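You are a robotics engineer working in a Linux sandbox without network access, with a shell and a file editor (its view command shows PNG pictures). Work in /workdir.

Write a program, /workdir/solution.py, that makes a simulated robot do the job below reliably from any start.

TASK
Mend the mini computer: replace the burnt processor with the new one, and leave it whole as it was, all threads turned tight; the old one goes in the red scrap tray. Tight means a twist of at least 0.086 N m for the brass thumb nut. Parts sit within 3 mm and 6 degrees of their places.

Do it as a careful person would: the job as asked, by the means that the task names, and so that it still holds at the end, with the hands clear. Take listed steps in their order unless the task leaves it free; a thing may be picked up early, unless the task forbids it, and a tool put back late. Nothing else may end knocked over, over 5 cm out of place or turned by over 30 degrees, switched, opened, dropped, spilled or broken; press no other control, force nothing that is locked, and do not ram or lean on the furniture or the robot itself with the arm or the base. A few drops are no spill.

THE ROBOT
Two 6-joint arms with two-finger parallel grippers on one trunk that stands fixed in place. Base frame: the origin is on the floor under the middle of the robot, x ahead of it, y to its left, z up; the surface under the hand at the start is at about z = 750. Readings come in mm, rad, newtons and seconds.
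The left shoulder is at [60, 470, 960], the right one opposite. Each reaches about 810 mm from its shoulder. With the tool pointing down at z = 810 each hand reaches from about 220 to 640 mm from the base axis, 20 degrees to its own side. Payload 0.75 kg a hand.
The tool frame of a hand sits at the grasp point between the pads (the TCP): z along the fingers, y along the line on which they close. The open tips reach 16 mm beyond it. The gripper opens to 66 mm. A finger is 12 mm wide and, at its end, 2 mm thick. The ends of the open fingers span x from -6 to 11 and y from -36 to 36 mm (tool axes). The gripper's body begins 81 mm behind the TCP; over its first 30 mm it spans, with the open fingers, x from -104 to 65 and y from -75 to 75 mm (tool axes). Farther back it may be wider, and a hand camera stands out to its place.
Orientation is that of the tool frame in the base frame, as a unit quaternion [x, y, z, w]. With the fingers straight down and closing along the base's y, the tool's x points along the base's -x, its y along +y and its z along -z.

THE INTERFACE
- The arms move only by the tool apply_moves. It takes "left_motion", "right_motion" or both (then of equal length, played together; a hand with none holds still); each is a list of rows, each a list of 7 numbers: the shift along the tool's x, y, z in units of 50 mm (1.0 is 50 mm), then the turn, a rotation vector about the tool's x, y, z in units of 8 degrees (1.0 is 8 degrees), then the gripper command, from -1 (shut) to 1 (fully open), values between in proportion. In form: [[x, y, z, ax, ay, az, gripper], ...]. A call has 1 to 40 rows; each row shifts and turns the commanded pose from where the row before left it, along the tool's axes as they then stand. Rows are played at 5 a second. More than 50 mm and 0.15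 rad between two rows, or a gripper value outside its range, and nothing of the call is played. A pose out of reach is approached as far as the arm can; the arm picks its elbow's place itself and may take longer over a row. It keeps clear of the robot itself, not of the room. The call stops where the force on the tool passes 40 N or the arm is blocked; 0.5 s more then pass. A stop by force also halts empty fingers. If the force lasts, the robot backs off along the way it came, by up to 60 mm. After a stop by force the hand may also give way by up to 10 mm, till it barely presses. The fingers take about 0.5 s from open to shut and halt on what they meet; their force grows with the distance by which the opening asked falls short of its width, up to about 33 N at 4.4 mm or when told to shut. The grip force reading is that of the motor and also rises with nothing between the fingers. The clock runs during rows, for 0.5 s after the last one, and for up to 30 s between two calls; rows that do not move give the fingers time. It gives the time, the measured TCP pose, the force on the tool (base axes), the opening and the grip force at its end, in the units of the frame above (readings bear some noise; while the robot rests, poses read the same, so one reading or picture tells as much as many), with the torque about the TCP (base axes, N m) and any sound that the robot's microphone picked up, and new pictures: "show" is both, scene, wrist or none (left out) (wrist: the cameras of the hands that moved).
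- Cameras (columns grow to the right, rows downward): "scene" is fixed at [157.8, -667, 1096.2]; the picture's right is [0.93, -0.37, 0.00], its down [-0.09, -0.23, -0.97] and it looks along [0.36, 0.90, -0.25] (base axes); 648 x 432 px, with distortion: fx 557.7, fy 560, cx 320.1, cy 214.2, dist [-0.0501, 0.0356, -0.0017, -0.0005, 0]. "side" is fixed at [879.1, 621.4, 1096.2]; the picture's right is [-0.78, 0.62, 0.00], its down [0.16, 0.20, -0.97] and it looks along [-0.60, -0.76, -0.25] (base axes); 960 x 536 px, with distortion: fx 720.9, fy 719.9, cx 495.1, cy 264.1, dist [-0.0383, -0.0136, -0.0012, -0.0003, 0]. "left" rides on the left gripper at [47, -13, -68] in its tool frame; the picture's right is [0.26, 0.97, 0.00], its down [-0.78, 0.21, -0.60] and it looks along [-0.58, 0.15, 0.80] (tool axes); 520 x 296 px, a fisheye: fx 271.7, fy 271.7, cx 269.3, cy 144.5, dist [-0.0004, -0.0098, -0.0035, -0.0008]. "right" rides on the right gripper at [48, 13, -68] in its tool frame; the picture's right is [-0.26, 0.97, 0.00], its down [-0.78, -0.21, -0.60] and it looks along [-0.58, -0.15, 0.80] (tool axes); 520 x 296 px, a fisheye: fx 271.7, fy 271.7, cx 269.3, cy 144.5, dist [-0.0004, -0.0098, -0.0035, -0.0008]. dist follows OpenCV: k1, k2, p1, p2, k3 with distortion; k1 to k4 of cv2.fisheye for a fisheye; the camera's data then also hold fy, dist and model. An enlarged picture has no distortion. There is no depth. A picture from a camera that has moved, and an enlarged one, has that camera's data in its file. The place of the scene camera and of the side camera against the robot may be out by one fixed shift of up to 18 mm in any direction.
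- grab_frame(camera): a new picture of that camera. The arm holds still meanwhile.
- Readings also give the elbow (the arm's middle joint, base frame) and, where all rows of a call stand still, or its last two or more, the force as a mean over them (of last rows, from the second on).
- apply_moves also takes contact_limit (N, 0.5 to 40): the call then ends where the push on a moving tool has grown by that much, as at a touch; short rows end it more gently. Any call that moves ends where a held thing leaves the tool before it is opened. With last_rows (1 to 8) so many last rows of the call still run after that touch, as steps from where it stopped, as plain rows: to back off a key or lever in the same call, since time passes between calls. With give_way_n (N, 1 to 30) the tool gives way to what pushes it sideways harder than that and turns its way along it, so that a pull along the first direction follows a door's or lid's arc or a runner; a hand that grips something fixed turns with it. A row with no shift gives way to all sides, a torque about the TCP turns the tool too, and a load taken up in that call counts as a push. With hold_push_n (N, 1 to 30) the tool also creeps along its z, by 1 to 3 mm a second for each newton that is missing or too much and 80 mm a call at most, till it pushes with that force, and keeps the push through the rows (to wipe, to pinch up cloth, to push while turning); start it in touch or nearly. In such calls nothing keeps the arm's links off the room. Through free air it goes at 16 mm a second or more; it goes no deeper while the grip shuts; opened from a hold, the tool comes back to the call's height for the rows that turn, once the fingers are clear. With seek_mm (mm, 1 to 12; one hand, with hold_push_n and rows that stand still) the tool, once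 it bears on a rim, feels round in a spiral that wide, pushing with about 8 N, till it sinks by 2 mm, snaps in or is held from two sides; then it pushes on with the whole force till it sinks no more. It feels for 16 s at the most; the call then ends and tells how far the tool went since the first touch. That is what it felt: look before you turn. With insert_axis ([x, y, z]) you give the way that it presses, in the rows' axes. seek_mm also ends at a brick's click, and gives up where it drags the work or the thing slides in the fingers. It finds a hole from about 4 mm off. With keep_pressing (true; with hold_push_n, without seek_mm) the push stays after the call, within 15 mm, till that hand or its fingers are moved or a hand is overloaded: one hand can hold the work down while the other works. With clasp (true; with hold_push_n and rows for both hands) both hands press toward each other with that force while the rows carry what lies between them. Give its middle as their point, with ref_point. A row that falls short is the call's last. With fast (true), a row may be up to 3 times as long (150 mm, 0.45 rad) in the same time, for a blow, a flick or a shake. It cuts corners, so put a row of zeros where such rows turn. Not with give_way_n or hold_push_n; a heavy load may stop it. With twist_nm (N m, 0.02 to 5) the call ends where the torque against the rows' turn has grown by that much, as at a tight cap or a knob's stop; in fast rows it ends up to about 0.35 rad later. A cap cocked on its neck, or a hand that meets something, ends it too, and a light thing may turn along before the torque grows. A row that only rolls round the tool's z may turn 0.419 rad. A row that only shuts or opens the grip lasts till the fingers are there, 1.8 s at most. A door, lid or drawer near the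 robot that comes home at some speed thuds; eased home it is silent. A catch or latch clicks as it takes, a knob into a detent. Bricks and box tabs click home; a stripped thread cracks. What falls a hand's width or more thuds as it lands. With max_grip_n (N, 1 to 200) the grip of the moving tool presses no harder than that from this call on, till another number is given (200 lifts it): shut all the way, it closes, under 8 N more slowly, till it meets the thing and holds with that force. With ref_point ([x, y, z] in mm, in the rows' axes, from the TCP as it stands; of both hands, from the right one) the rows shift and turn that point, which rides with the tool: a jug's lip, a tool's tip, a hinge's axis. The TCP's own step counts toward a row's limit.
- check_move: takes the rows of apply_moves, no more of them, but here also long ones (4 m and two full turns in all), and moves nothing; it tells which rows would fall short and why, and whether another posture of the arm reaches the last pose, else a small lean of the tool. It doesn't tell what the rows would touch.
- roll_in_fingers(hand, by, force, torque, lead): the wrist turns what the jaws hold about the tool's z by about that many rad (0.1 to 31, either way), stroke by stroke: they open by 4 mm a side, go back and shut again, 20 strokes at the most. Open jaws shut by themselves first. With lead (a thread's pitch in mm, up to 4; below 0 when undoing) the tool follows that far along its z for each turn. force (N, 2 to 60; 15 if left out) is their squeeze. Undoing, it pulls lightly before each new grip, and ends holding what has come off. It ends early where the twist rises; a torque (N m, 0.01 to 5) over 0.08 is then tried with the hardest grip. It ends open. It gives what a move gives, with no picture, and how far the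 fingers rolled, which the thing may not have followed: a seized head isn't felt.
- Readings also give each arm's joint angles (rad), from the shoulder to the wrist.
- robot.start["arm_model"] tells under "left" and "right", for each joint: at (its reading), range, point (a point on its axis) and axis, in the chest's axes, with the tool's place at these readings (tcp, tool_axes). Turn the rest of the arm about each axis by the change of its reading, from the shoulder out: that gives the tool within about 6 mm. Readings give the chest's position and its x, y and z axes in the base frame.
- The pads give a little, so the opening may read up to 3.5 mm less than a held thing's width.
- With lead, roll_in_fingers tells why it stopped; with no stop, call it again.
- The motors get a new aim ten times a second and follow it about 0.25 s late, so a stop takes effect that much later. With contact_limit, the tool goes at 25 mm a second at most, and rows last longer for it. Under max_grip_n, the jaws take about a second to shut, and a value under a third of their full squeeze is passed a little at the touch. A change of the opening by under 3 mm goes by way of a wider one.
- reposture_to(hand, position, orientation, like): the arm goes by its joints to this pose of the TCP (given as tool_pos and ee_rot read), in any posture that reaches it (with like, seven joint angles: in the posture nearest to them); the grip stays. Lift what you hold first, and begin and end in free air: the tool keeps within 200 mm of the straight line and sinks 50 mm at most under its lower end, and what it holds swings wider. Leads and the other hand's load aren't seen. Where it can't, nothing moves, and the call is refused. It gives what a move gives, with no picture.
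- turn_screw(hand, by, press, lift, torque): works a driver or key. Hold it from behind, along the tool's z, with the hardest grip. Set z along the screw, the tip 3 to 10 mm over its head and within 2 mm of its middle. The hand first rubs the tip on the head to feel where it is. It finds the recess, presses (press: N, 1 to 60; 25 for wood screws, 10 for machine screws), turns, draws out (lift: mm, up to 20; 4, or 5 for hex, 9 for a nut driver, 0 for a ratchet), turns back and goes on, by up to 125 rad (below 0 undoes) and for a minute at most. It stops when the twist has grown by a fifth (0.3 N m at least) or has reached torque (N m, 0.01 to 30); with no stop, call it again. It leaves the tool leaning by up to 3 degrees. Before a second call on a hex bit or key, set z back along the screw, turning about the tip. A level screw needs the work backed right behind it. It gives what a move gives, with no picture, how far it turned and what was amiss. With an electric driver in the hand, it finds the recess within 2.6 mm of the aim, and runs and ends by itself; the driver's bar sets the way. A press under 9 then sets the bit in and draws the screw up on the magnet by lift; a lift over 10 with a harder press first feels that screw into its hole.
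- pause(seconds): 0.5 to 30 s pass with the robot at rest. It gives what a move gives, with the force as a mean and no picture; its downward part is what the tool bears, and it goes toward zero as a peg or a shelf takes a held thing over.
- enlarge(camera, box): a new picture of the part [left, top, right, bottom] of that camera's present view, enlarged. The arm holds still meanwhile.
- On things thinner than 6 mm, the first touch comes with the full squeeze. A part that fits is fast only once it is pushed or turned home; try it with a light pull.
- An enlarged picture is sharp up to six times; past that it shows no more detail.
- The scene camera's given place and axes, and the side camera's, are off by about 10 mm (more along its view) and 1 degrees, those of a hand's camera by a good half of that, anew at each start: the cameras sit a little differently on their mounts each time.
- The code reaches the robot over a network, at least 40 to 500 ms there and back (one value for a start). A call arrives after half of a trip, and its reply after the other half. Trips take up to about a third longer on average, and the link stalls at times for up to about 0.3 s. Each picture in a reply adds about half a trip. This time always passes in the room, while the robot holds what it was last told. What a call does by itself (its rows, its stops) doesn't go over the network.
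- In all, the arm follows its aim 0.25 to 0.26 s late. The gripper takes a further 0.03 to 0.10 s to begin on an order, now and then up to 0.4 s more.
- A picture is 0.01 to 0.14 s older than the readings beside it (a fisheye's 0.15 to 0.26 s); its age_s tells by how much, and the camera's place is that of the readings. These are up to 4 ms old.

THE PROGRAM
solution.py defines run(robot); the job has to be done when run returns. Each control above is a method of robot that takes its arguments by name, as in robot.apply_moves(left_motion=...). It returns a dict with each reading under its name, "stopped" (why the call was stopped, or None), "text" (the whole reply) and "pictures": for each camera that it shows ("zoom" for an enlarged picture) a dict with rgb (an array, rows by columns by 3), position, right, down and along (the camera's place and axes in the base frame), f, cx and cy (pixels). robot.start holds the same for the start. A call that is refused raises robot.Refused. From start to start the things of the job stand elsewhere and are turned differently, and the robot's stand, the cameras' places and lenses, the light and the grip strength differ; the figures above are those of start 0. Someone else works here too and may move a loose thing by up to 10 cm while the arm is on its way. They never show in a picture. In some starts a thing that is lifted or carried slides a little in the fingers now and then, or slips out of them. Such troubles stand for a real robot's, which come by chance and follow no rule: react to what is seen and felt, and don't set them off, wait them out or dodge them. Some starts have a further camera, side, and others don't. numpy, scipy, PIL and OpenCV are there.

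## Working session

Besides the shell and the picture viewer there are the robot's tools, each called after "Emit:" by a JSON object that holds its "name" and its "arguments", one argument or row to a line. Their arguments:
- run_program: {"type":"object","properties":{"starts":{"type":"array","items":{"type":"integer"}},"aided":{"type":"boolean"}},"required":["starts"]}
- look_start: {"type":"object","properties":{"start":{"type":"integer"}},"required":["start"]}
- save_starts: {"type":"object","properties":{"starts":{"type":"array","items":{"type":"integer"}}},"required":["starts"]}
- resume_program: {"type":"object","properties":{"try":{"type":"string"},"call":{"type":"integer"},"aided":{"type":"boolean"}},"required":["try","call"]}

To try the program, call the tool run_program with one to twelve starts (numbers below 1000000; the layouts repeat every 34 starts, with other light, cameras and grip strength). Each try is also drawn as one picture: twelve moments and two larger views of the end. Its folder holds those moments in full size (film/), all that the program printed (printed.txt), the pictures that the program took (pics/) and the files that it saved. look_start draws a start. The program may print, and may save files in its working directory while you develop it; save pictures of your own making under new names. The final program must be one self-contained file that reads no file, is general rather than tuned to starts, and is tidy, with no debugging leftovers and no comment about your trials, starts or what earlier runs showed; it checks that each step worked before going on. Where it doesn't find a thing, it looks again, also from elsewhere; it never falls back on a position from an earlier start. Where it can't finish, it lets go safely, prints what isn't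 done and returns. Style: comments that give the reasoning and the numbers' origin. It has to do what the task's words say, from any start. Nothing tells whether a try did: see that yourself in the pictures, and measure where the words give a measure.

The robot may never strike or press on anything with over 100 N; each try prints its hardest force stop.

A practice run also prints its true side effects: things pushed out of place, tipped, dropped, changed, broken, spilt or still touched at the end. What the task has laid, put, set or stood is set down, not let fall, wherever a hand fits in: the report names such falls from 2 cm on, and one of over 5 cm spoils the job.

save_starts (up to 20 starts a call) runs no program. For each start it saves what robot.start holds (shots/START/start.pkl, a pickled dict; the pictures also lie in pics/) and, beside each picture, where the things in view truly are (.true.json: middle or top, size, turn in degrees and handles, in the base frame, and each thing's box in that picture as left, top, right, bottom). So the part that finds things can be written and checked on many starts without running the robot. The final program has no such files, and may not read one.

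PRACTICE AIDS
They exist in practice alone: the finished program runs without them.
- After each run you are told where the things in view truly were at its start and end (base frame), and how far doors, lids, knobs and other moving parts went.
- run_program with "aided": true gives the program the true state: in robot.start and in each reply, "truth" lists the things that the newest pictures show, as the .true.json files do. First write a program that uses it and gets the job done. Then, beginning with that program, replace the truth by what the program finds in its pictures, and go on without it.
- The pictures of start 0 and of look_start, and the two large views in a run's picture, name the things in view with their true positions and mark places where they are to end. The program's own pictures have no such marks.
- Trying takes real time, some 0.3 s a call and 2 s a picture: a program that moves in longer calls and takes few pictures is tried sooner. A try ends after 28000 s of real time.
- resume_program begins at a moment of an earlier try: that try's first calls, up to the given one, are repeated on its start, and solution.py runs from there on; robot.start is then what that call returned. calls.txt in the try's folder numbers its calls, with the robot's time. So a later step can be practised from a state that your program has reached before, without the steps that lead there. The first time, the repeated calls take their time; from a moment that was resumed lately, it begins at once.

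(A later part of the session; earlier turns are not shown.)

Emit:
{"name": "run_program", "arguments": {
  "starts": [216,217,218,219,220,221,222,223,224,225,226,227]
}}

```text
start 216: the program ran to its end; ended at 1095 s after 637 calls; force stops 0; side effects: none; picture: runs/034_start216/film.png
truly, at the start (base frame, mm): opened mini computer middle [416.0, 42.0, 787.0], turned -60.0 degrees; new processor middle [457.0, 217.0, 764.0], turned -101.0 degrees; finned heat sink middle [416.0, 42.0, 786.0], turned -60.0 degrees; blue clamp bar middle [416.0, 42.0, 800.0], turned -60.0 degrees; fan bracket middle [416.0, 42.0, 814.0], turned -60.0 degrees; red scrap tray top [465.0, -160.0, 754.0], turned -90.0 degrees; red scrap tray middle [465.0, -160.0, 761.0], turned -90.0 degrees; chip rest middle [457.0, 217.0, 756.0], turned -101.0 degrees; kitchen scale tare button middle [634.0, -190.0, 769.0], slid to -0.0 (shut 0.0, open 2.0)
truly, at the end (base frame, mm): opened mini computer middle [409.0, 44.0, 787.0], turned -64.0 degrees; new processor middle [409.0, 44.0, 773.0], turned -64.0 degrees; finned heat sink middle [409.0, 44.0, 786.0], turned -64.0 degrees; blue clamp bar middle [408.0, 44.0, 800.0], turned -64.0 degrees; fan bracket middle [409.0, 44.0, 814.0], turned -64.0 degrees; burnt processor middle [463.0, -159.0, 756.0], turned -143.0 degrees; red scrap tray top [465.0, -159.0, 754.0], turned -90.0 degrees; chip rest middle [457.0, 217.0, 756.0], turned -101.0 degrees; red scrap tray middle [465.0, -159.0, 761.0], turned -90.0 degrees; laptop bottom cover middle [660.0, 443.0, 752.0], turned -95.0 degrees
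truly, parts that move: kitchen scale tare button slides from 0 (shut) to 2 (open) mm: -0 at the start, -0 to -0 on the way, -0 at the end; tools drawer slides from 0 (shut) to 380 (open) mm: 0 at the start, 0 to 0 on the way, 0 at the end; cables drawer slides from 0 (shut) to 380 (open) mm: 0 at the start, 0 to 0 on the way, 0 at the end; drives drawer slides from 0 (shut) to 380 (open) mm: 0 at the start, 0 to 0 on the way, 0 at the end; fume fan switch slides from 0 (shut) to 12 (open) mm: 0 at the start, 0 to 0 on the way, 0 at the end
done
sim 1095.3 pics 163 real 1998 cpu 73 MB 213

start 217: the program ran to its end; ended at 850 s after 596 calls; force stops 0; side effects: none; picture: runs/034_start217/film.png
truly, at the start (base frame, mm): opened mini computer middle [374.0, 102.0, 787.0], turned -87.0 degrees; new processor middle [400.0, 277.0, 764.0], turned -118.0 degrees; finned heat sink middle [374.0, 102.0, 786.0], turned -87.0 degrees; blue clamp bar middle [374.0, 102.0, 800.0], turned -87.0 degrees; fan bracket middle [374.0, 102.0, 814.0], turned -87.0 degrees; red scrap tray top [378.0, -58.0, 754.0], turned -179.0 degrees; red scrap tray middle [378.0, -58.0, 761.0], turned -179.0 degrees; chip rest middle [400.0, 277.0, 756.0], turned -118.0 degrees; kitchen scale tare button middle [584.0, -190.0, 769.0], slid to -0.0 (shut 0.0, open 2.0); microfibre cloth middle [613.0, 138.0, 753.0]; kitchen scale middle [670.0, -135.0, 759.0], turned -90.0 degrees; laptop bottom cover middle [610.0, 443.0, 752.0], turned -95.0 degrees
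truly, at the end (base frame, mm): opened mini computer middle [363.0, 107.0, 787.0], turned -80.0 degrees; new processor middle [364.0, 107.0, 773.0], turned -80.0 degrees; finned heat sink middle [363.0, 107.0, 786.0], turned -80.0 degrees; blue clamp bar middle [363.0, 107.0, 800.0], turned -80.0 degrees; fan bracket middle [363.0, 107.0, 814.0], turned -79.0 degrees; burnt processor middle [380.0, -55.0, 756.0], turned -128.0 degrees; red scrap tray top [379.0, -57.0, 754.0], turned -179.0 degrees; chip rest middle [400.0, 277.0, 756.0], turned -118.0 degrees; laptop bottom cover middle [610.0, 443.0, 752.0], turned -95.0 degrees; kitchen scale tare button middle [584.0, -190.0, 769.0], slid to -0.0 (shut 0.0, open 2.0); red scrap tray middle [379.0, -57.0, 761.0], turned -179.0 degrees
truly, parts that move: kitchen scale tare button slides from 0 (shut) to 2 (open) mm: -0 at the start, -0 to -0 on the way, -0 at the end; fume fan rotor turns from 0 (shut) to 360 (open) degrees: -0 at the start, -0 to -0 on the way, -0 at the end
done
sim 849.7 pics 156 real 1681 cpu 58 MB 238

start 218: the program ran to its end; ended at 1246 s after 779 calls; force stops 0; side effects: none; picture: runs/034_start218/film.png
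truly, at the start (base frame, mm): opened mini computer middle [470.0, 63.0, 787.0], turned -106.0 degrees; new processor middle [412.0, 211.0, 764.0], turned -94.0 degrees; finned heat sink middle [470.0, 63.0, 786.0], turned -106.0 degrees; blue clamp bar middle [470.0, 63.0, 800.0], turned -106.0 degrees; fan bracket middle [470.0, 63.0, 814.0], turned -106.0 degrees; red scrap tray top [465.0, -160.0, 754.0], turned -90.0 degrees; chip rest middle [412.0, 211.0, 756.0], turned -94.0 degrees; red scrap tray middle [465.0, -160.0, 761.0], turned -90.0 degrees; microfibre cloth middle [663.0, 138.0, 753.0]
truly, at the end (base frame, mm): opened mini computer middle [456.0, 67.0, 787.0], turned -94.0 degrees; new processor middle [456.0, 66.0, 773.0], turned -94.0 degrees; finned heat sink middle [456.0, 67.0, 786.0], turned -94.0 degrees; blue clamp bar middle [456.0, 67.0, 800.0], turned -94.0 degrees; fan bracket middle [456.0, 67.0, 814.0], turned -93.0 degrees; burnt processor middle [462.0, -154.0, 756.0], turned -52.0 degrees; red scrap tray top [462.0, -156.0, 754.0], turned -90.0 degrees; chip rest middle [412.0, 211.0, 756.0], turned -94.0 degrees; red scrap tray middle [462.0, -156.0, 761.0], turned -90.0 degrees; laptop bottom cover middle [660.0, 443.0, 752.0], turned -95.0 degrees; kitchen scale tare button middle [634.0, -190.0, 769.0], slid to -0.0 (shut 0.0, open 2.0)
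truly, parts that move: kitchen scale tare button slides from 0 (shut) to 2 (open) mm: -0 at the start, -0 to -0 on the way, -0 at the end; fume fan switch slides from 0 (shut) to 12 (open) mm: 0 at the start, 0 to 0 on the way, 0 at the end; drives drawer slides from 0 (shut) to 380 (open) mm: 0 at the start, 0 to 0 on the way, 0 at the end
done
sim 1245.5 pics 205 real 2307 cpu 84 MB 237

start 219: the program ran to its end; ended at 1474 s after 994 calls; force stops 2, the hardest at 40 N; side effects: none; picture: runs/034_start219/film.png
truly, at the start (base frame, mm): opened mini computer middle [475.0, -61.0, 787.0], turned -96.0 degrees; new processor middle [414.0, 175.0, 764.0], turned -121.0 degrees; finned heat sink middle [475.0, -61.0, 786.0], turned -96.0 degrees; blue clamp bar middle [475.0, -61.0, 800.0], turned -96.0 degrees; fan bracket middle [475.0, -61.0, 814.0], turned -96.0 degrees; red scrap tray top [515.0, -260.0, 754.0], turned -90.0 degrees; chip rest middle [414.0, 175.0, 756.0], turned -121.0 degrees; red scrap tray middle [515.0, -260.0, 761.0], turned -90.0 degrees; kitchen scale tare button middle [684.0, -290.0, 769.0], slid to -0.0 (shut 0.0, open 2.0); microfibre cloth middle [713.0, 38.0, 753.0]
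truly, at the end (base frame, mm): opened mini computer middle [492.0, -44.0, 787.0], turned -86.0 degrees; new processor middle [492.0, -45.0, 773.0], turned -86.0 degrees; finned heat sink middle [492.0, -44.0, 786.0], turned -86.0 degrees; blue clamp bar middle [492.0, -44.0, 800.0], turned -86.0 degrees; fan bracket middle [492.0, -44.0, 814.0], turned -86.0 degrees; burnt processor middle [514.0, -254.0, 756.0], turned -64.0 degrees; red scrap tray top [514.0, -255.0, 754.0], turned -90.0 degrees; red scrap tray middle [514.0, -255.0, 761.0], turned -90.0 degrees; chip rest middle [412.0, 169.0, 756.0], turned -122.0 degrees
truly, parts that move: kitchen scale tare button slides from 0 (shut) to 2 (open) mm: -0 at the start, -0 to -0 on the way, -0 at the end; tools drawer slides from 0 (shut) to 380 (open) mm: 0 at the start, 0 to 0 on the way, 0 at the end; cables drawer slides from 0 (shut) to 380 (open) mm: 0 at the start, 0 to 0 on the way, 0 at the end; orange screwdriver's swivel cap turns from 0 (shut) to 360 (open) degrees: 0 at the start, 0 to 0 on the way, 0 at the end
done
sim 1474.2 pics 268 real 2728 cpu 143 MB 354

start 220: the program ran to its end; ended at 1120 s after 653 calls; force stops 2, the hardest at 40 N; side effects: none; picture: runs/034_start220/film.png
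truly, at the start (base frame, mm): opened mini computer middle [426.0, 27.0, 787.0], turned -85.0 degrees; new processor middle [377.0, 221.0, 764.0], turned -60.0 degrees; finned heat sink middle [426.0, 27.0, 786.0], turned -85.0 degrees; blue clamp bar middle [426.0, 27.0, 800.0], turned -85.0 degrees; fan bracket middle [426.0, 27.0, 814.0], turned -85.0 degrees; red scrap tray top [465.0, -160.0, 754.0], turned -90.0 degrees; red scrap tray middle [465.0, -160.0, 761.0], turned -90.0 degrees; kitchen scale tare button middle [634.0, -190.0, 769.0], slid to -0.0 (shut 0.0, open 2.0); chip rest middle [377.0, 221.0, 756.0], turned -60.0 degrees; kitchen scale middle [720.0, -135.0, 759.0], turned -90.0 degrees; microfibre cloth middle [663.0, 138.0, 753.0]
truly, at the end (base frame, mm): opened mini computer middle [420.0, 24.0, 787.0], turned -85.0 degrees; new processor middle [420.0, 23.0, 773.0], turned -85.0 degrees; finned heat sink middle [420.0, 24.0, 786.0], turned -85.0 degrees; blue clamp bar middle [420.0, 24.0, 800.0], turned -85.0 degrees; fan bracket middle [420.0, 24.0, 814.0], turned -85.0 degrees; burnt processor middle [469.0, -162.0, 756.0], turned -52.0 degrees; red scrap tray top [470.0, -164.0, 754.0], turned -90.0 degrees; chip rest middle [377.0, 224.0, 756.0], turned -61.0 degrees; red scrap tray middle [470.0, -164.0, 761.0], turned -90.0 degrees; laptop bottom cover middle [660.0, 443.0, 752.0], turned -95.0 degrees; kitchen scale tare button middle [634.0, -190.0, 769.0], slid to -0.0 (shut 0.0, open 2.0)
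truly, parts that move: kitchen scale tare button slides from 0 (shut) to 2 (open) mm: -0 at the start, -0 to -0 on the way, -0 at the end; fume fan switch slides from 0 (shut) to 12 (open) mm: 0 at the start, 0 to 0 on the way, 0 at the end; fume fan rotor turns from 0 (shut) to 360 (open) degrees: -0 at the start, -0 to -0 on the way, -0 at the end; cables drawer slides from 0 (shut) to 380 (open) mm: 0 at the start, 0 to 0 on the way, 0 at the end; drives drawer slides from 0 (shut) to 380 (open) mm: 0 at the start, 0 to 0 on the way, 0 at the end
done
sim 1119.6 pics 172 real 2020 cpu 75 MB 239

start 221: the program ran to its end; ended at 1438 s after 1004 calls; force stops 0; side effects: mc nut0 is still touched; picture: runs/034_start221/film.png
truly, at the start (base frame, mm): opened mini computer middle [468.0, -84.0, 787.0], turned -108.0 degrees; new processor middle [384.0, 156.0, 764.0], turned -120.0 degrees; finned heat sink middle [468.0, -84.0, 786.0], turned -108.0 degrees; blue clamp bar middle [468.0, -84.0, 800.0], turned -108.0 degrees; fan bracket middle [468.0, -84.0, 814.0], turned -108.0 degrees; red scrap tray top [465.0, -260.0, 754.0], turned -90.0 degrees; chip rest middle [384.0, 156.0, 756.0], turned -120.0 degrees; red scrap tray middle [465.0, -260.0, 761.0], turned -90.0 degrees; microfibre cloth middle [663.0, 38.0, 753.0]; kitchen scale tare button middle [634.0, -290.0, 769.0], slid to -0.0 (shut 0.0, open 2.0); tools drawer middle [494.0, -90.0, 587.0], slid to 0.0 (shut 0.0, open 380.0)
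truly, at the end (base frame, mm): opened mini computer middle [384.0, 67.0, 787.0], turned -107.0 degrees; new processor middle [384.0, 67.0, 773.0], turned -107.0 degrees; finned heat sink middle [384.0, 67.0, 786.0], turned -107.0 degrees; blue clamp bar middle [384.0, 68.0, 800.0], turned -107.0 degrees; brass thumb nut middle [488.0, 182.0, 768.0], turned 43.0 degrees; brass thumb nut middle [317.0, 297.0, 756.0], turned -96.0 degrees; fan bracket middle [520.0, 300.0, 760.0], turned 37.0 degrees; burnt processor middle [506.0, 244.0, 752.0], turned -7.0 degrees; red scrap tray top [465.0, -260.0, 754.0], turned -90.0 degrees; chip rest middle [422.0, 222.0, 756.0], turned -34.0 degrees; microfibre cloth middle [663.0, 38.0, 753.0]; laptop bottom cover middle [708.0, 334.0, 752.0], turned -93.0 degrees; steel screw dish middle [800.0, 100.0, 765.0], turned -90.0 degrees; tools drawer middle [494.0, -90.0, 587.0], slid to 0.0 (shut 0.0, open 380.0); red scrap tray middle [465.0, -260.0, 761.0], turned -90.0 degrees; mains adapter middle [840.0, 270.0, 765.0], turned -93.0 degrees
truly, parts that move: kitchen scale tare button slides from 0 (shut) to 2 (open) mm: -0 at the start, -0 to -0 on the way, -0 at the end; tools drawer slides from 0 (shut) to 380 (open) mm: 0 at the start, 0 to 0 on the way, 0 at the end; cables drawer slides from 0 (shut) to 380 (open) mm: 0 at the start, 0 to 0 on the way, 0 at the end; drives drawer slides from 0 (shut) to 380 (open) mm: 0 at the start, 0 to 0 on the way, 0 at the end
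FAILED 12 put in a thumb nut
sim 1438.1 pics 267 real 2539 cpu 105 MB 320

start 222: the program ran to its end; ended at 1053 s after 743 calls; force stops 0; side effects: none; picture: runs/034_start222/film.png
truly, at the start (base frame, mm): opened mini computer middle [505.0, 96.0, 787.0], turned -123.0 degrees; new processor middle [488.0, 270.0, 764.0], turned -109.0 degrees; finned heat sink middle [505.0, 96.0, 786.0], turned -123.0 degrees; blue clamp bar middle [505.0, 96.0, 800.0], turned -123.0 degrees; fan bracket middle [505.0, 96.0, 814.0], turned -123.0 degrees; red scrap tray top [515.0, -110.0, 754.0], turned -90.0 degrees; red scrap tray middle [515.0, -110.0, 761.0], turned -90.0 degrees; chip rest middle [488.0, 270.0, 756.0], turned -109.0 degrees; kitchen scale tare button middle [684.0, -140.0, 769.0], slid to -0.0 (shut 0.0, open 2.0)
truly, at the end (base frame, mm): opened mini computer middle [500.0, 101.0, 787.0], turned -120.0 degrees; new processor middle [500.0, 101.0, 773.0], turned -120.0 degrees; finned heat sink middle [500.0, 101.0, 786.0], turned -121.0 degrees; blue clamp bar middle [500.0, 101.0, 800.0], turned -121.0 degrees; fan bracket middle [500.0, 101.0, 814.0], turned -120.0 degrees; burnt processor middle [513.0, -110.0, 756.0], turned -51.0 degrees; red scrap tray top [515.0, -111.0, 754.0], turned -90.0 degrees; chip rest middle [488.0, 270.0, 756.0], turned -109.0 degrees
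truly, parts that move: kitchen scale tare button slides from 0 (shut) to 2 (open) mm: -0 at the start, -0 to -0 on the way, -0 at the end; tools drawer slides from 0 (shut) to 380 (open) mm: 0 at the start, 0 to 0 on the way, 0 at the end; cables drawer slides from 0 (shut) to 380 (open) mm: 0 at the start, 0 to 0 on the way, 0 at the end; drives drawer slides from 0 (shut) to 380 (open) mm: 0 at the start, 0 to 0 on the way, 0 at the end; fume fan switch slides from 0 (shut) to 12 (open) mm: 0 at the start, 0 to 0 on the way, 0 at the end
done
sim 1052.5 pics 196 real 2052 cpu 76 MB 210

start 223: the program ran to its end; ended at 1206 s after 832 calls; force stops 0; side effects: none; picture: runs/034_start223/film.png
truly, at the start (base frame, mm): opened mini computer middle [505.0, -80.0, 787.0], turned -58.0 degrees; new processor middle [492.0, 168.0, 764.0], turned -55.0 degrees; finned heat sink middle [505.0, -80.0, 786.0], turned -58.0 degrees; blue clamp bar middle [505.0, -80.0, 800.0], turned -58.0 degrees; brass thumb nut middle [480.0, -41.0, 809.0], turned -58.0 degrees; brass thumb nut middle [530.0, -119.0, 809.0], turned -58.0 degrees; fan bracket middle [505.0, -80.0, 814.0], turned -58.0 degrees; red scrap tray top [515.0, -260.0, 754.0], turned -90.0 degrees; chip rest middle [492.0, 168.0, 756.0], turned -55.0 degrees; red scrap tray middle [515.0, -260.0, 761.0], turned -90.0 degrees
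truly, at the end (base frame, mm): opened mini computer middle [522.0, -60.0, 787.0], turned -48.0 degrees; new processor middle [522.0, -60.0, 773.0], turned -48.0 degrees; finned heat sink middle [522.0, -60.0, 786.0], turned -48.0 degrees; blue clamp bar middle [521.0, -61.0, 800.0], turned -48.0 degrees; brass thumb nut middle [491.0, -26.0, 809.0], turned -131.0 degrees; brass thumb nut middle [553.0, -94.0, 809.0], turned 79.0 degrees; fan bracket middle [522.0, -60.0, 814.0], turned -48.0 degrees; burnt processor middle [515.0, -259.0, 756.0], turned -65.0 degrees; red scrap tray top [515.0, -260.0, 754.0], turned -90.0 degrees; red scrap tray middle [515.0, -260.0, 761.0], turned -90.0 degrees; chip rest middle [490.0, 170.0, 756.0], turned -55.0 degrees; kitchen scale tare button middle [684.0, -290.0, 769.0], slid to -0.0 (shut 0.0, open 2.0)
truly, parts that move: kitchen scale tare button slides from 0 (shut) to 2 (open) mm: -0 at the start, -0 to -0 on the way, -0 at the end; tools drawer slides from 0 (shut) to 380 (open) mm: 0 at the start, 0 to 0 on the way, 0 at the end; cables drawer slides from 0 (shut) to 380 (open) mm: 0 at the start, 0 to 0 on the way, 0 at the end; drives drawer slides from 0 (shut) to 380 (open) mm: 0 at the start, 0 to 0 on the way, 0 at the end; red screwdriver's swivel cap turns from 0 (shut) to 360 (open) degrees: -0 at the start, -0 to -0 on the way, -0 at the end; orange screwdriver's swivel cap turns from 0 (shut) to 360 (open) degrees: 0 at the start, 0 to 0 on the way, 0 at the end
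done
sim 1206.2 pics 226 real 2346 cpu 95 MB 250

start 224: the program ran to its end; ended at 1012 s after 647 calls; force stops 0; side effects: none; picture: runs/034_start224/film.png
truly, at the start (base frame, mm): opened mini computer middle [479.0, 132.0, 787.0], turned -138.0 degrees; new processor middle [431.0, 337.0, 764.0], turned -118.0 degrees; finned heat sink middle [479.0, 132.0, 786.0], turned -138.0 degrees; blue clamp bar middle [479.0, 132.0, 800.0], turned -138.0 degrees; brass thumb nut middle [513.0, 162.0, 809.0], turned -138.0 degrees; brass thumb nut middle [444.0, 101.0, 809.0], turned -138.0 degrees; fan bracket middle [479.0, 132.0, 814.0], turned -138.0 degrees; red scrap tray top [515.0, -110.0, 754.0], turned -90.0 degrees; red scrap tray middle [515.0, -110.0, 761.0], turned -90.0 degrees; chip rest middle [431.0, 337.0, 756.0], turned -118.0 degrees; kitchen scale tare button middle [684.0, -140.0, 769.0], slid to -0.0 (shut 0.0, open 2.0)
truly, at the end (base frame, mm): opened mini computer middle [487.0, 144.0, 787.0], turned -143.0 degrees; new processor middle [487.0, 144.0, 773.0], turned -143.0 degrees; finned heat sink middle [487.0, 144.0, 786.0], turned -143.0 degrees; blue clamp bar middle [487.0, 144.0, 800.0], turned -143.0 degrees; brass thumb nut middle [524.0, 172.0, 809.0], turned -52.0 degrees; brass thumb nut middle [451.0, 116.0, 809.0], turned -101.0 degrees; fan bracket middle [487.0, 144.0, 814.0], turned -143.0 degrees; burnt processor middle [520.0, -110.0, 756.0], turned 128.0 degrees; red scrap tray top [519.0, -113.0, 754.0], turned -90.0 degrees; chip rest middle [431.0, 337.0, 756.0], turned -118.0 degrees
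truly, parts that move: kitchen scale tare button slides from 0 (shut) to 2 (open) mm: -0 at the start, -0 to -0 on the way, -0 at the end; tools drawer slides from 0 (shut) to 380 (open) mm: 0 at the start, 0 to 0 on the way, 0 at the end; cables drawer slides from 0 (shut) to 380 (open) mm: 0 at the start, 0 to 0 on the way, 0 at the end; drives drawer slides from 0 (shut) to 380 (open) mm: 0 at the start, 0 to 0 on the way, 0 at the end
done
sim 1011.5 pics 171 real 1933 cpu 66 MB 231

start 225: the program ran to its end; ended at 920 s after 604 calls; force stops 0; side effects: none; picture: runs/034_start225/film.png
truly, at the start (base frame, mm): opened mini computer middle [444.0, 108.0, 787.0], turned -101.0 degrees; new processor middle [422.0, 342.0, 764.0], turned -102.0 degrees; finned heat sink middle [444.0, 108.0, 786.0], turned -101.0 degrees; blue clamp bar middle [444.0, 108.0, 800.0], turned -101.0 degrees; fan bracket middle [444.0, 108.0, 814.0], turned -101.0 degrees; red scrap tray top [465.0, -110.0, 754.0], turned -90.0 degrees; red scrap tray middle [465.0, -110.0, 761.0], turned -90.0 degrees; chip rest middle [422.0, 342.0, 756.0], turned -102.0 degrees; kitchen scale tare button middle [634.0, -140.0, 769.0], slid to -0.0 (shut 0.0, open 2.0); microfibre cloth middle [663.0, 188.0, 753.0]
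truly, at the end (base frame, mm): opened mini computer middle [437.0, 116.0, 787.0], turned -97.0 degrees; new processor middle [437.0, 116.0, 773.0], turned -97.0 degrees; finned heat sink middle [437.0, 116.0, 786.0], turned -98.0 degrees; blue clamp bar middle [436.0, 117.0, 800.0], turned -97.0 degrees; fan bracket middle [437.0, 116.0, 814.0], turned -97.0 degrees; burnt processor middle [462.0, -106.0, 756.0], turned -48.0 degrees; red scrap tray top [462.0, -106.0, 754.0], turned -90.0 degrees; chip rest middle [422.0, 342.0, 756.0], turned -102.0 degrees; red scrap tray middle [462.0, -106.0, 761.0], turned -90.0 degrees; laptop bottom cover middle [660.0, 493.0, 752.0], turned -95.0 degrees
truly, parts that move: kitchen scale tare button slides from 0 (shut) to 2 (open) mm: -0 at the start, -0 to -0 on the way, -0 at the end; tools drawer slides from 0 (shut) to 380 (open) mm: 0 at the start, 0 to 0 on the way, 0 at the end; drives drawer slides from 0 (shut) to 380 (open) mm: 0 at the start, 0 to 0 on the way, 0 at the end; fume fan switch slides from 0 (shut) to 12 (open) mm: 0 at the start, 0 to 0 on the way, 0 at the end
done
sim 920.0 pics 162 real 1777 cpu 65 MB 235

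start 226: the program ran to its end; ended at 1046 s after 734 calls; force stops 0; side effects: none; picture: runs/034_start226/film.png
truly, at the start (base frame, mm): opened mini computer middle [465.0, 97.0, 787.0], turned -65.0 degrees; new processor middle [449.0, 253.0, 764.0], turned -93.0 degrees; finned heat sink middle [465.0, 97.0, 786.0], turned -65.0 degrees; blue clamp bar middle [465.0, 97.0, 800.0], turned -65.0 degrees; fan bracket middle [465.0, 97.0, 814.0], turned -65.0 degrees; red scrap tray top [515.0, -110.0, 754.0], turned -90.0 degrees; chip rest middle [449.0, 253.0, 756.0], turned -93.0 degrees; red scrap tray middle [515.0, -110.0, 761.0], turned -90.0 degrees
truly, at the end (base frame, mm): opened mini computer middle [447.0, 77.0, 787.0], turned -66.0 degrees; new processor middle [447.0, 78.0, 773.0], turned -66.0 degrees; finned heat sink middle [447.0, 77.0, 786.0], turned -67.0 degrees; blue clamp bar middle [447.0, 78.0, 800.0], turned -67.0 degrees; fan bracket middle [447.0, 77.0, 814.0], turned -66.0 degrees; burnt processor middle [514.0, -108.0, 756.0], turned -50.0 degrees; red scrap tray top [515.0, -110.0, 754.0], turned -90.0 degrees; chip rest middle [443.0, 262.0, 756.0], turned -85.0 degrees; red scrap tray middle [515.0, -110.0, 761.0], turned -90.0 degrees
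truly, parts that move: kitchen scale tare button slides from 0 (shut) to 2 (open) mm: -0 at the start, -0 to -0 on the way, -0 at the end; cables drawer slides from 0 (shut) to 380 (open) mm: 0 at the start, 0 to 0 on the way, 0 at the end; drives drawer slides from 0 (shut) to 380 (open) mm: 0 at the start, 0 to 0 on the way, 0 at the end; fume fan switch slides from 0 (shut) to 12 (open) mm: 0 at the start, 0 to 0 on the way, 0 at the end
done
sim 1046.2 pics 189 real 2015 cpu 77 MB 233

start 227: the program ran to its end; ended at 1364 s after 906 calls; force stops 5, the hardest at 53 N; side effects: mc nut0 is still touched; picture: runs/034_start227/film.png
truly, at the start (base frame, mm): opened mini computer middle [484.0, 129.0, 787.0], turned -61.0 degrees; new processor middle [420.0, 314.0, 764.0], turned -119.0 degrees; finned heat sink middle [484.0, 129.0, 786.0], turned -61.0 degrees; blue clamp bar middle [484.0, 129.0, 800.0], turned -61.0 degrees; brass thumb nut middle [507.0, 89.0, 809.0], turned -61.0 degrees; fan bracket middle [484.0, 129.0, 814.0], turned -61.0 degrees; red scrap tray top [515.0, -110.0, 754.0], turned -90.0 degrees; chip rest middle [420.0, 314.0, 756.0], turned -119.0 degrees; red scrap tray middle [515.0, -110.0, 761.0], turned -90.0 degrees; microfibre cloth middle [713.0, 188.0, 753.0]
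truly, at the end (base frame, mm): opened mini computer middle [425.0, 156.0, 787.0], turned -61.0 degrees; new processor middle [425.0, 157.0, 773.0], turned -61.0 degrees; finned heat sink middle [425.0, 157.0, 786.0], turned -61.0 degrees; blue clamp bar middle [425.0, 156.0, 800.0], turned -60.0 degrees; brass thumb nut middle [355.0, 273.0, 756.0], turned 111.0 degrees; brass thumb nut middle [577.0, 305.0, 756.0], turned 59.0 degrees; fan bracket middle [483.0, 419.0, 757.0], turned -7.0 degrees; red scrap tray top [515.0, -110.0, 754.0], turned -90.0 degrees; chip rest middle [418.0, 319.0, 756.0], turned -122.0 degrees; tools drawer middle [544.0, 60.0, 587.0], slid to 0.0 (shut 0.0, open 380.0); microfibre cloth middle [713.0, 188.0, 753.0]; cables drawer middle [544.0, 60.0, 497.0], slid to 0.0 (shut 0.0, open 380.0); red scrap tray middle [515.0, -110.0, 761.0], turned -90.0 degrees; laptop bottom cover middle [710.0, 493.0, 752.0], turned -95.0 degrees
truly, parts that move: tools drawer slides from 0 (shut) to 380 (open) mm: 0 at the start, 0 to 0 on the way, 0 at the end; kitchen scale tare button slides from 0 (shut) to 2 (open) mm: -0 at the start, -0 to -0 on the way, -0 at the end; cables drawer slides from 0 (shut) to 380 (open) mm: 0 at the start, 0 to 0 on the way, 0 at the end; drives drawer slides from 0 (shut) to 380 (open) mm: 0 at the start, 0 to 0 on the way, 0 at the end; orange screwdriver's swivel cap turns from 0 (shut) to 360 (open) degrees: 0 at the start, 0 to 0 on the way, 0 at the end
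FAILED 12 put in a thumb nut
sim 1364.1 pics 256 real 2535 cpu 145 MB 366
```

```bash
cd /workdir; grep -n "PRINT" runs/034_start2*/log.txt | cut -c10-190
```

```text
start217/log.txt:480: PRINT Setback: the clamp bar doesn't sit in its place.
start218/log.txt:856: PRINT Setback: the computer isn't back in its place.
start218/log.txt:918: PRINT Setback: the computer isn't back in its place.
start219/log.txt:785: PRINT Setback: the fan bracket isn't seen where it should be.
start219/log.txt:860: PRINT Setback: the left arm was stopped: stopped in row 3 (left hand): the force on the tool passed its limit at 40 N (the readings are from after the stop); t
start219/log.txt:877: PRINT Setback: the left arm was stopped: stopped in row 4 (left hand): the force on the tool passed its limit at 40 N (the readings are from after the stop); t
start219/log.txt:941: PRINT Setback: the computer isn't back in its place.
start219/log.txt:995: PRINT Setback: the computer isn't back in its place.
start219/log.txt:1047: PRINT Setback: the computer isn't back in its place.
start219/log.txt:1104: PRINT Setback: the computer isn't back in its place.
start219/log.txt:1157: PRINT Setback: the computer isn't back in its place.
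start220/log.txt:799: PRINT Setback: the left arm was stopped: stopped in row 5 (left hand): the force on the tool passed its limit at 40 N (the readings are from after the stop); t
start220/log.txt:816: PRINT Setback: the left arm was stopped: stopped in row 5 (left hand): the force on the tool passed its limit at 40 N (the readings are from after the stop); t
start221/log.txt:290: PRINT Setback: the thumb nut has rolled out of the fingers.
start221/log.txt:349: PRINT Setback: a thumb nut isn't seen where it should be.
start221/log.txt:402: PRINT Setback: a thumb nut isn't seen where it should be.
start221/log.txt:534: PRINT Setback: the thumb nut has rolled out of the fingers.
start221/log.txt:582: PRINT Setback: the thumb nut has rolled out of the fingers.
start221/log.txt:678: PRINT Setback: the thumb nut has rolled out of the fingers.
start221/log.txt:722: PRINT Setback: a thumb nut isn't seen where it should be.
start221/log.txt:773: PRINT Setback: a thumb nut isn't seen where it should be.
start221/log.txt:826: PRINT Setback: a thumb nut isn't seen where it should be.
start221/log.txt:1088: PRINT Setback: a thumb nut isn't seen where it should be.
start221/log.txt:1136: PRINT Setback: a thumb nut isn't seen where it should be.
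start221/log.txt:1189: PRINT Setback: a thumb nut isn't seen where it should be.
start221/log.txt:1235: PRINT Setback: a thumb nut isn't seen where it should be.
start221/log.txt:1283: PRINT Setback: a thumb nut isn't seen where it should be.
start221/log.txt:1331: PRINT Setback: a thumb nut isn't seen where it should be.
start221/log.txt:1378: PRINT Setback: a thumb nut isn't seen where it should be.
start221/log.txt:1427: PRINT Setback: a thumb nut isn't seen where it should be.
start221/log.txt:1476: PRINT Setback: a thumb nut isn't seen where it should be.
start221/log.txt:1525: PRINT Setback: a thumb nut isn't seen where it should be.
start222/log.txt:96: PRINT Setback: the fan bracket is caught.
start223/log.txt:107: PRINT Setback: the left arm was stopped: stopped in row 5 (left hand): the held thing left the tool; the commanded pose is now the measured one.
start223/log.txt:510: PRINT Setback: the heat sink doesn't go all the way down.
start223/log.txt:994: PRINT Setback: the computer isn't back in its place.
start226/log.txt:867: PRINT Setback: the computer isn't back in its place.
start227/log.txt:292: PRINT Setback: the thumb nut has rolled out of the fingers.
start227/log.txt:500: PRINT Setback: something is in the way of a thumb nut.
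start227/log.txt:794: PRINT Setback: the left arm was stopped: stopped in row 8 (left hand): the held thing left the tool; the commanded pose is now the measured one.
start227/log.txt:855: PRINT Setback: the new processor isn't seen where it should be.
start227/log.txt:1021: PRINT Setback: the fingers didn't get down beside the clamp bar.
start227/log.txt:1092: PRINT Setback: the fingers didn't get down beside the clamp bar.
start227/log.txt:1150: PRINT Setback: a thumb nut isn't seen where it should be.
start227/log.txt:1238: PRINT Setback: a thumb nut hangs askew in the fingers.
start227/log.txt:1264: PRINT Setback: something is in the way of a thumb nut.
start227/log.txt:1281: PRINT Setback: something is in the way of a thumb nut.
start227/log.txt:1301: PRINT Setback: the left arm was stopped: stopped in row 4 (left hand): the force on the tool passed its limit at 40 N (the readings are from after the stop); 
start227/log.txt:1321: PRINT Setback: the left arm was stopped: stopped in row 4 (left hand): the force on the tool passed its limit at 50 N (the readings are from after the stop); 
start227/log.txt:1366: PRINT Setback: a thumb nut hangs askew in the fingers.
start227/log.txt:1378: PRINT Setback: something is in the way of a thumb nut.
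start227/log.txt:1419: PRINT Setback: a thumb nut isn't seen where it should be.
start227/log.txt:1433: PRINT Setback: something is in the way of a thumb nut.
```

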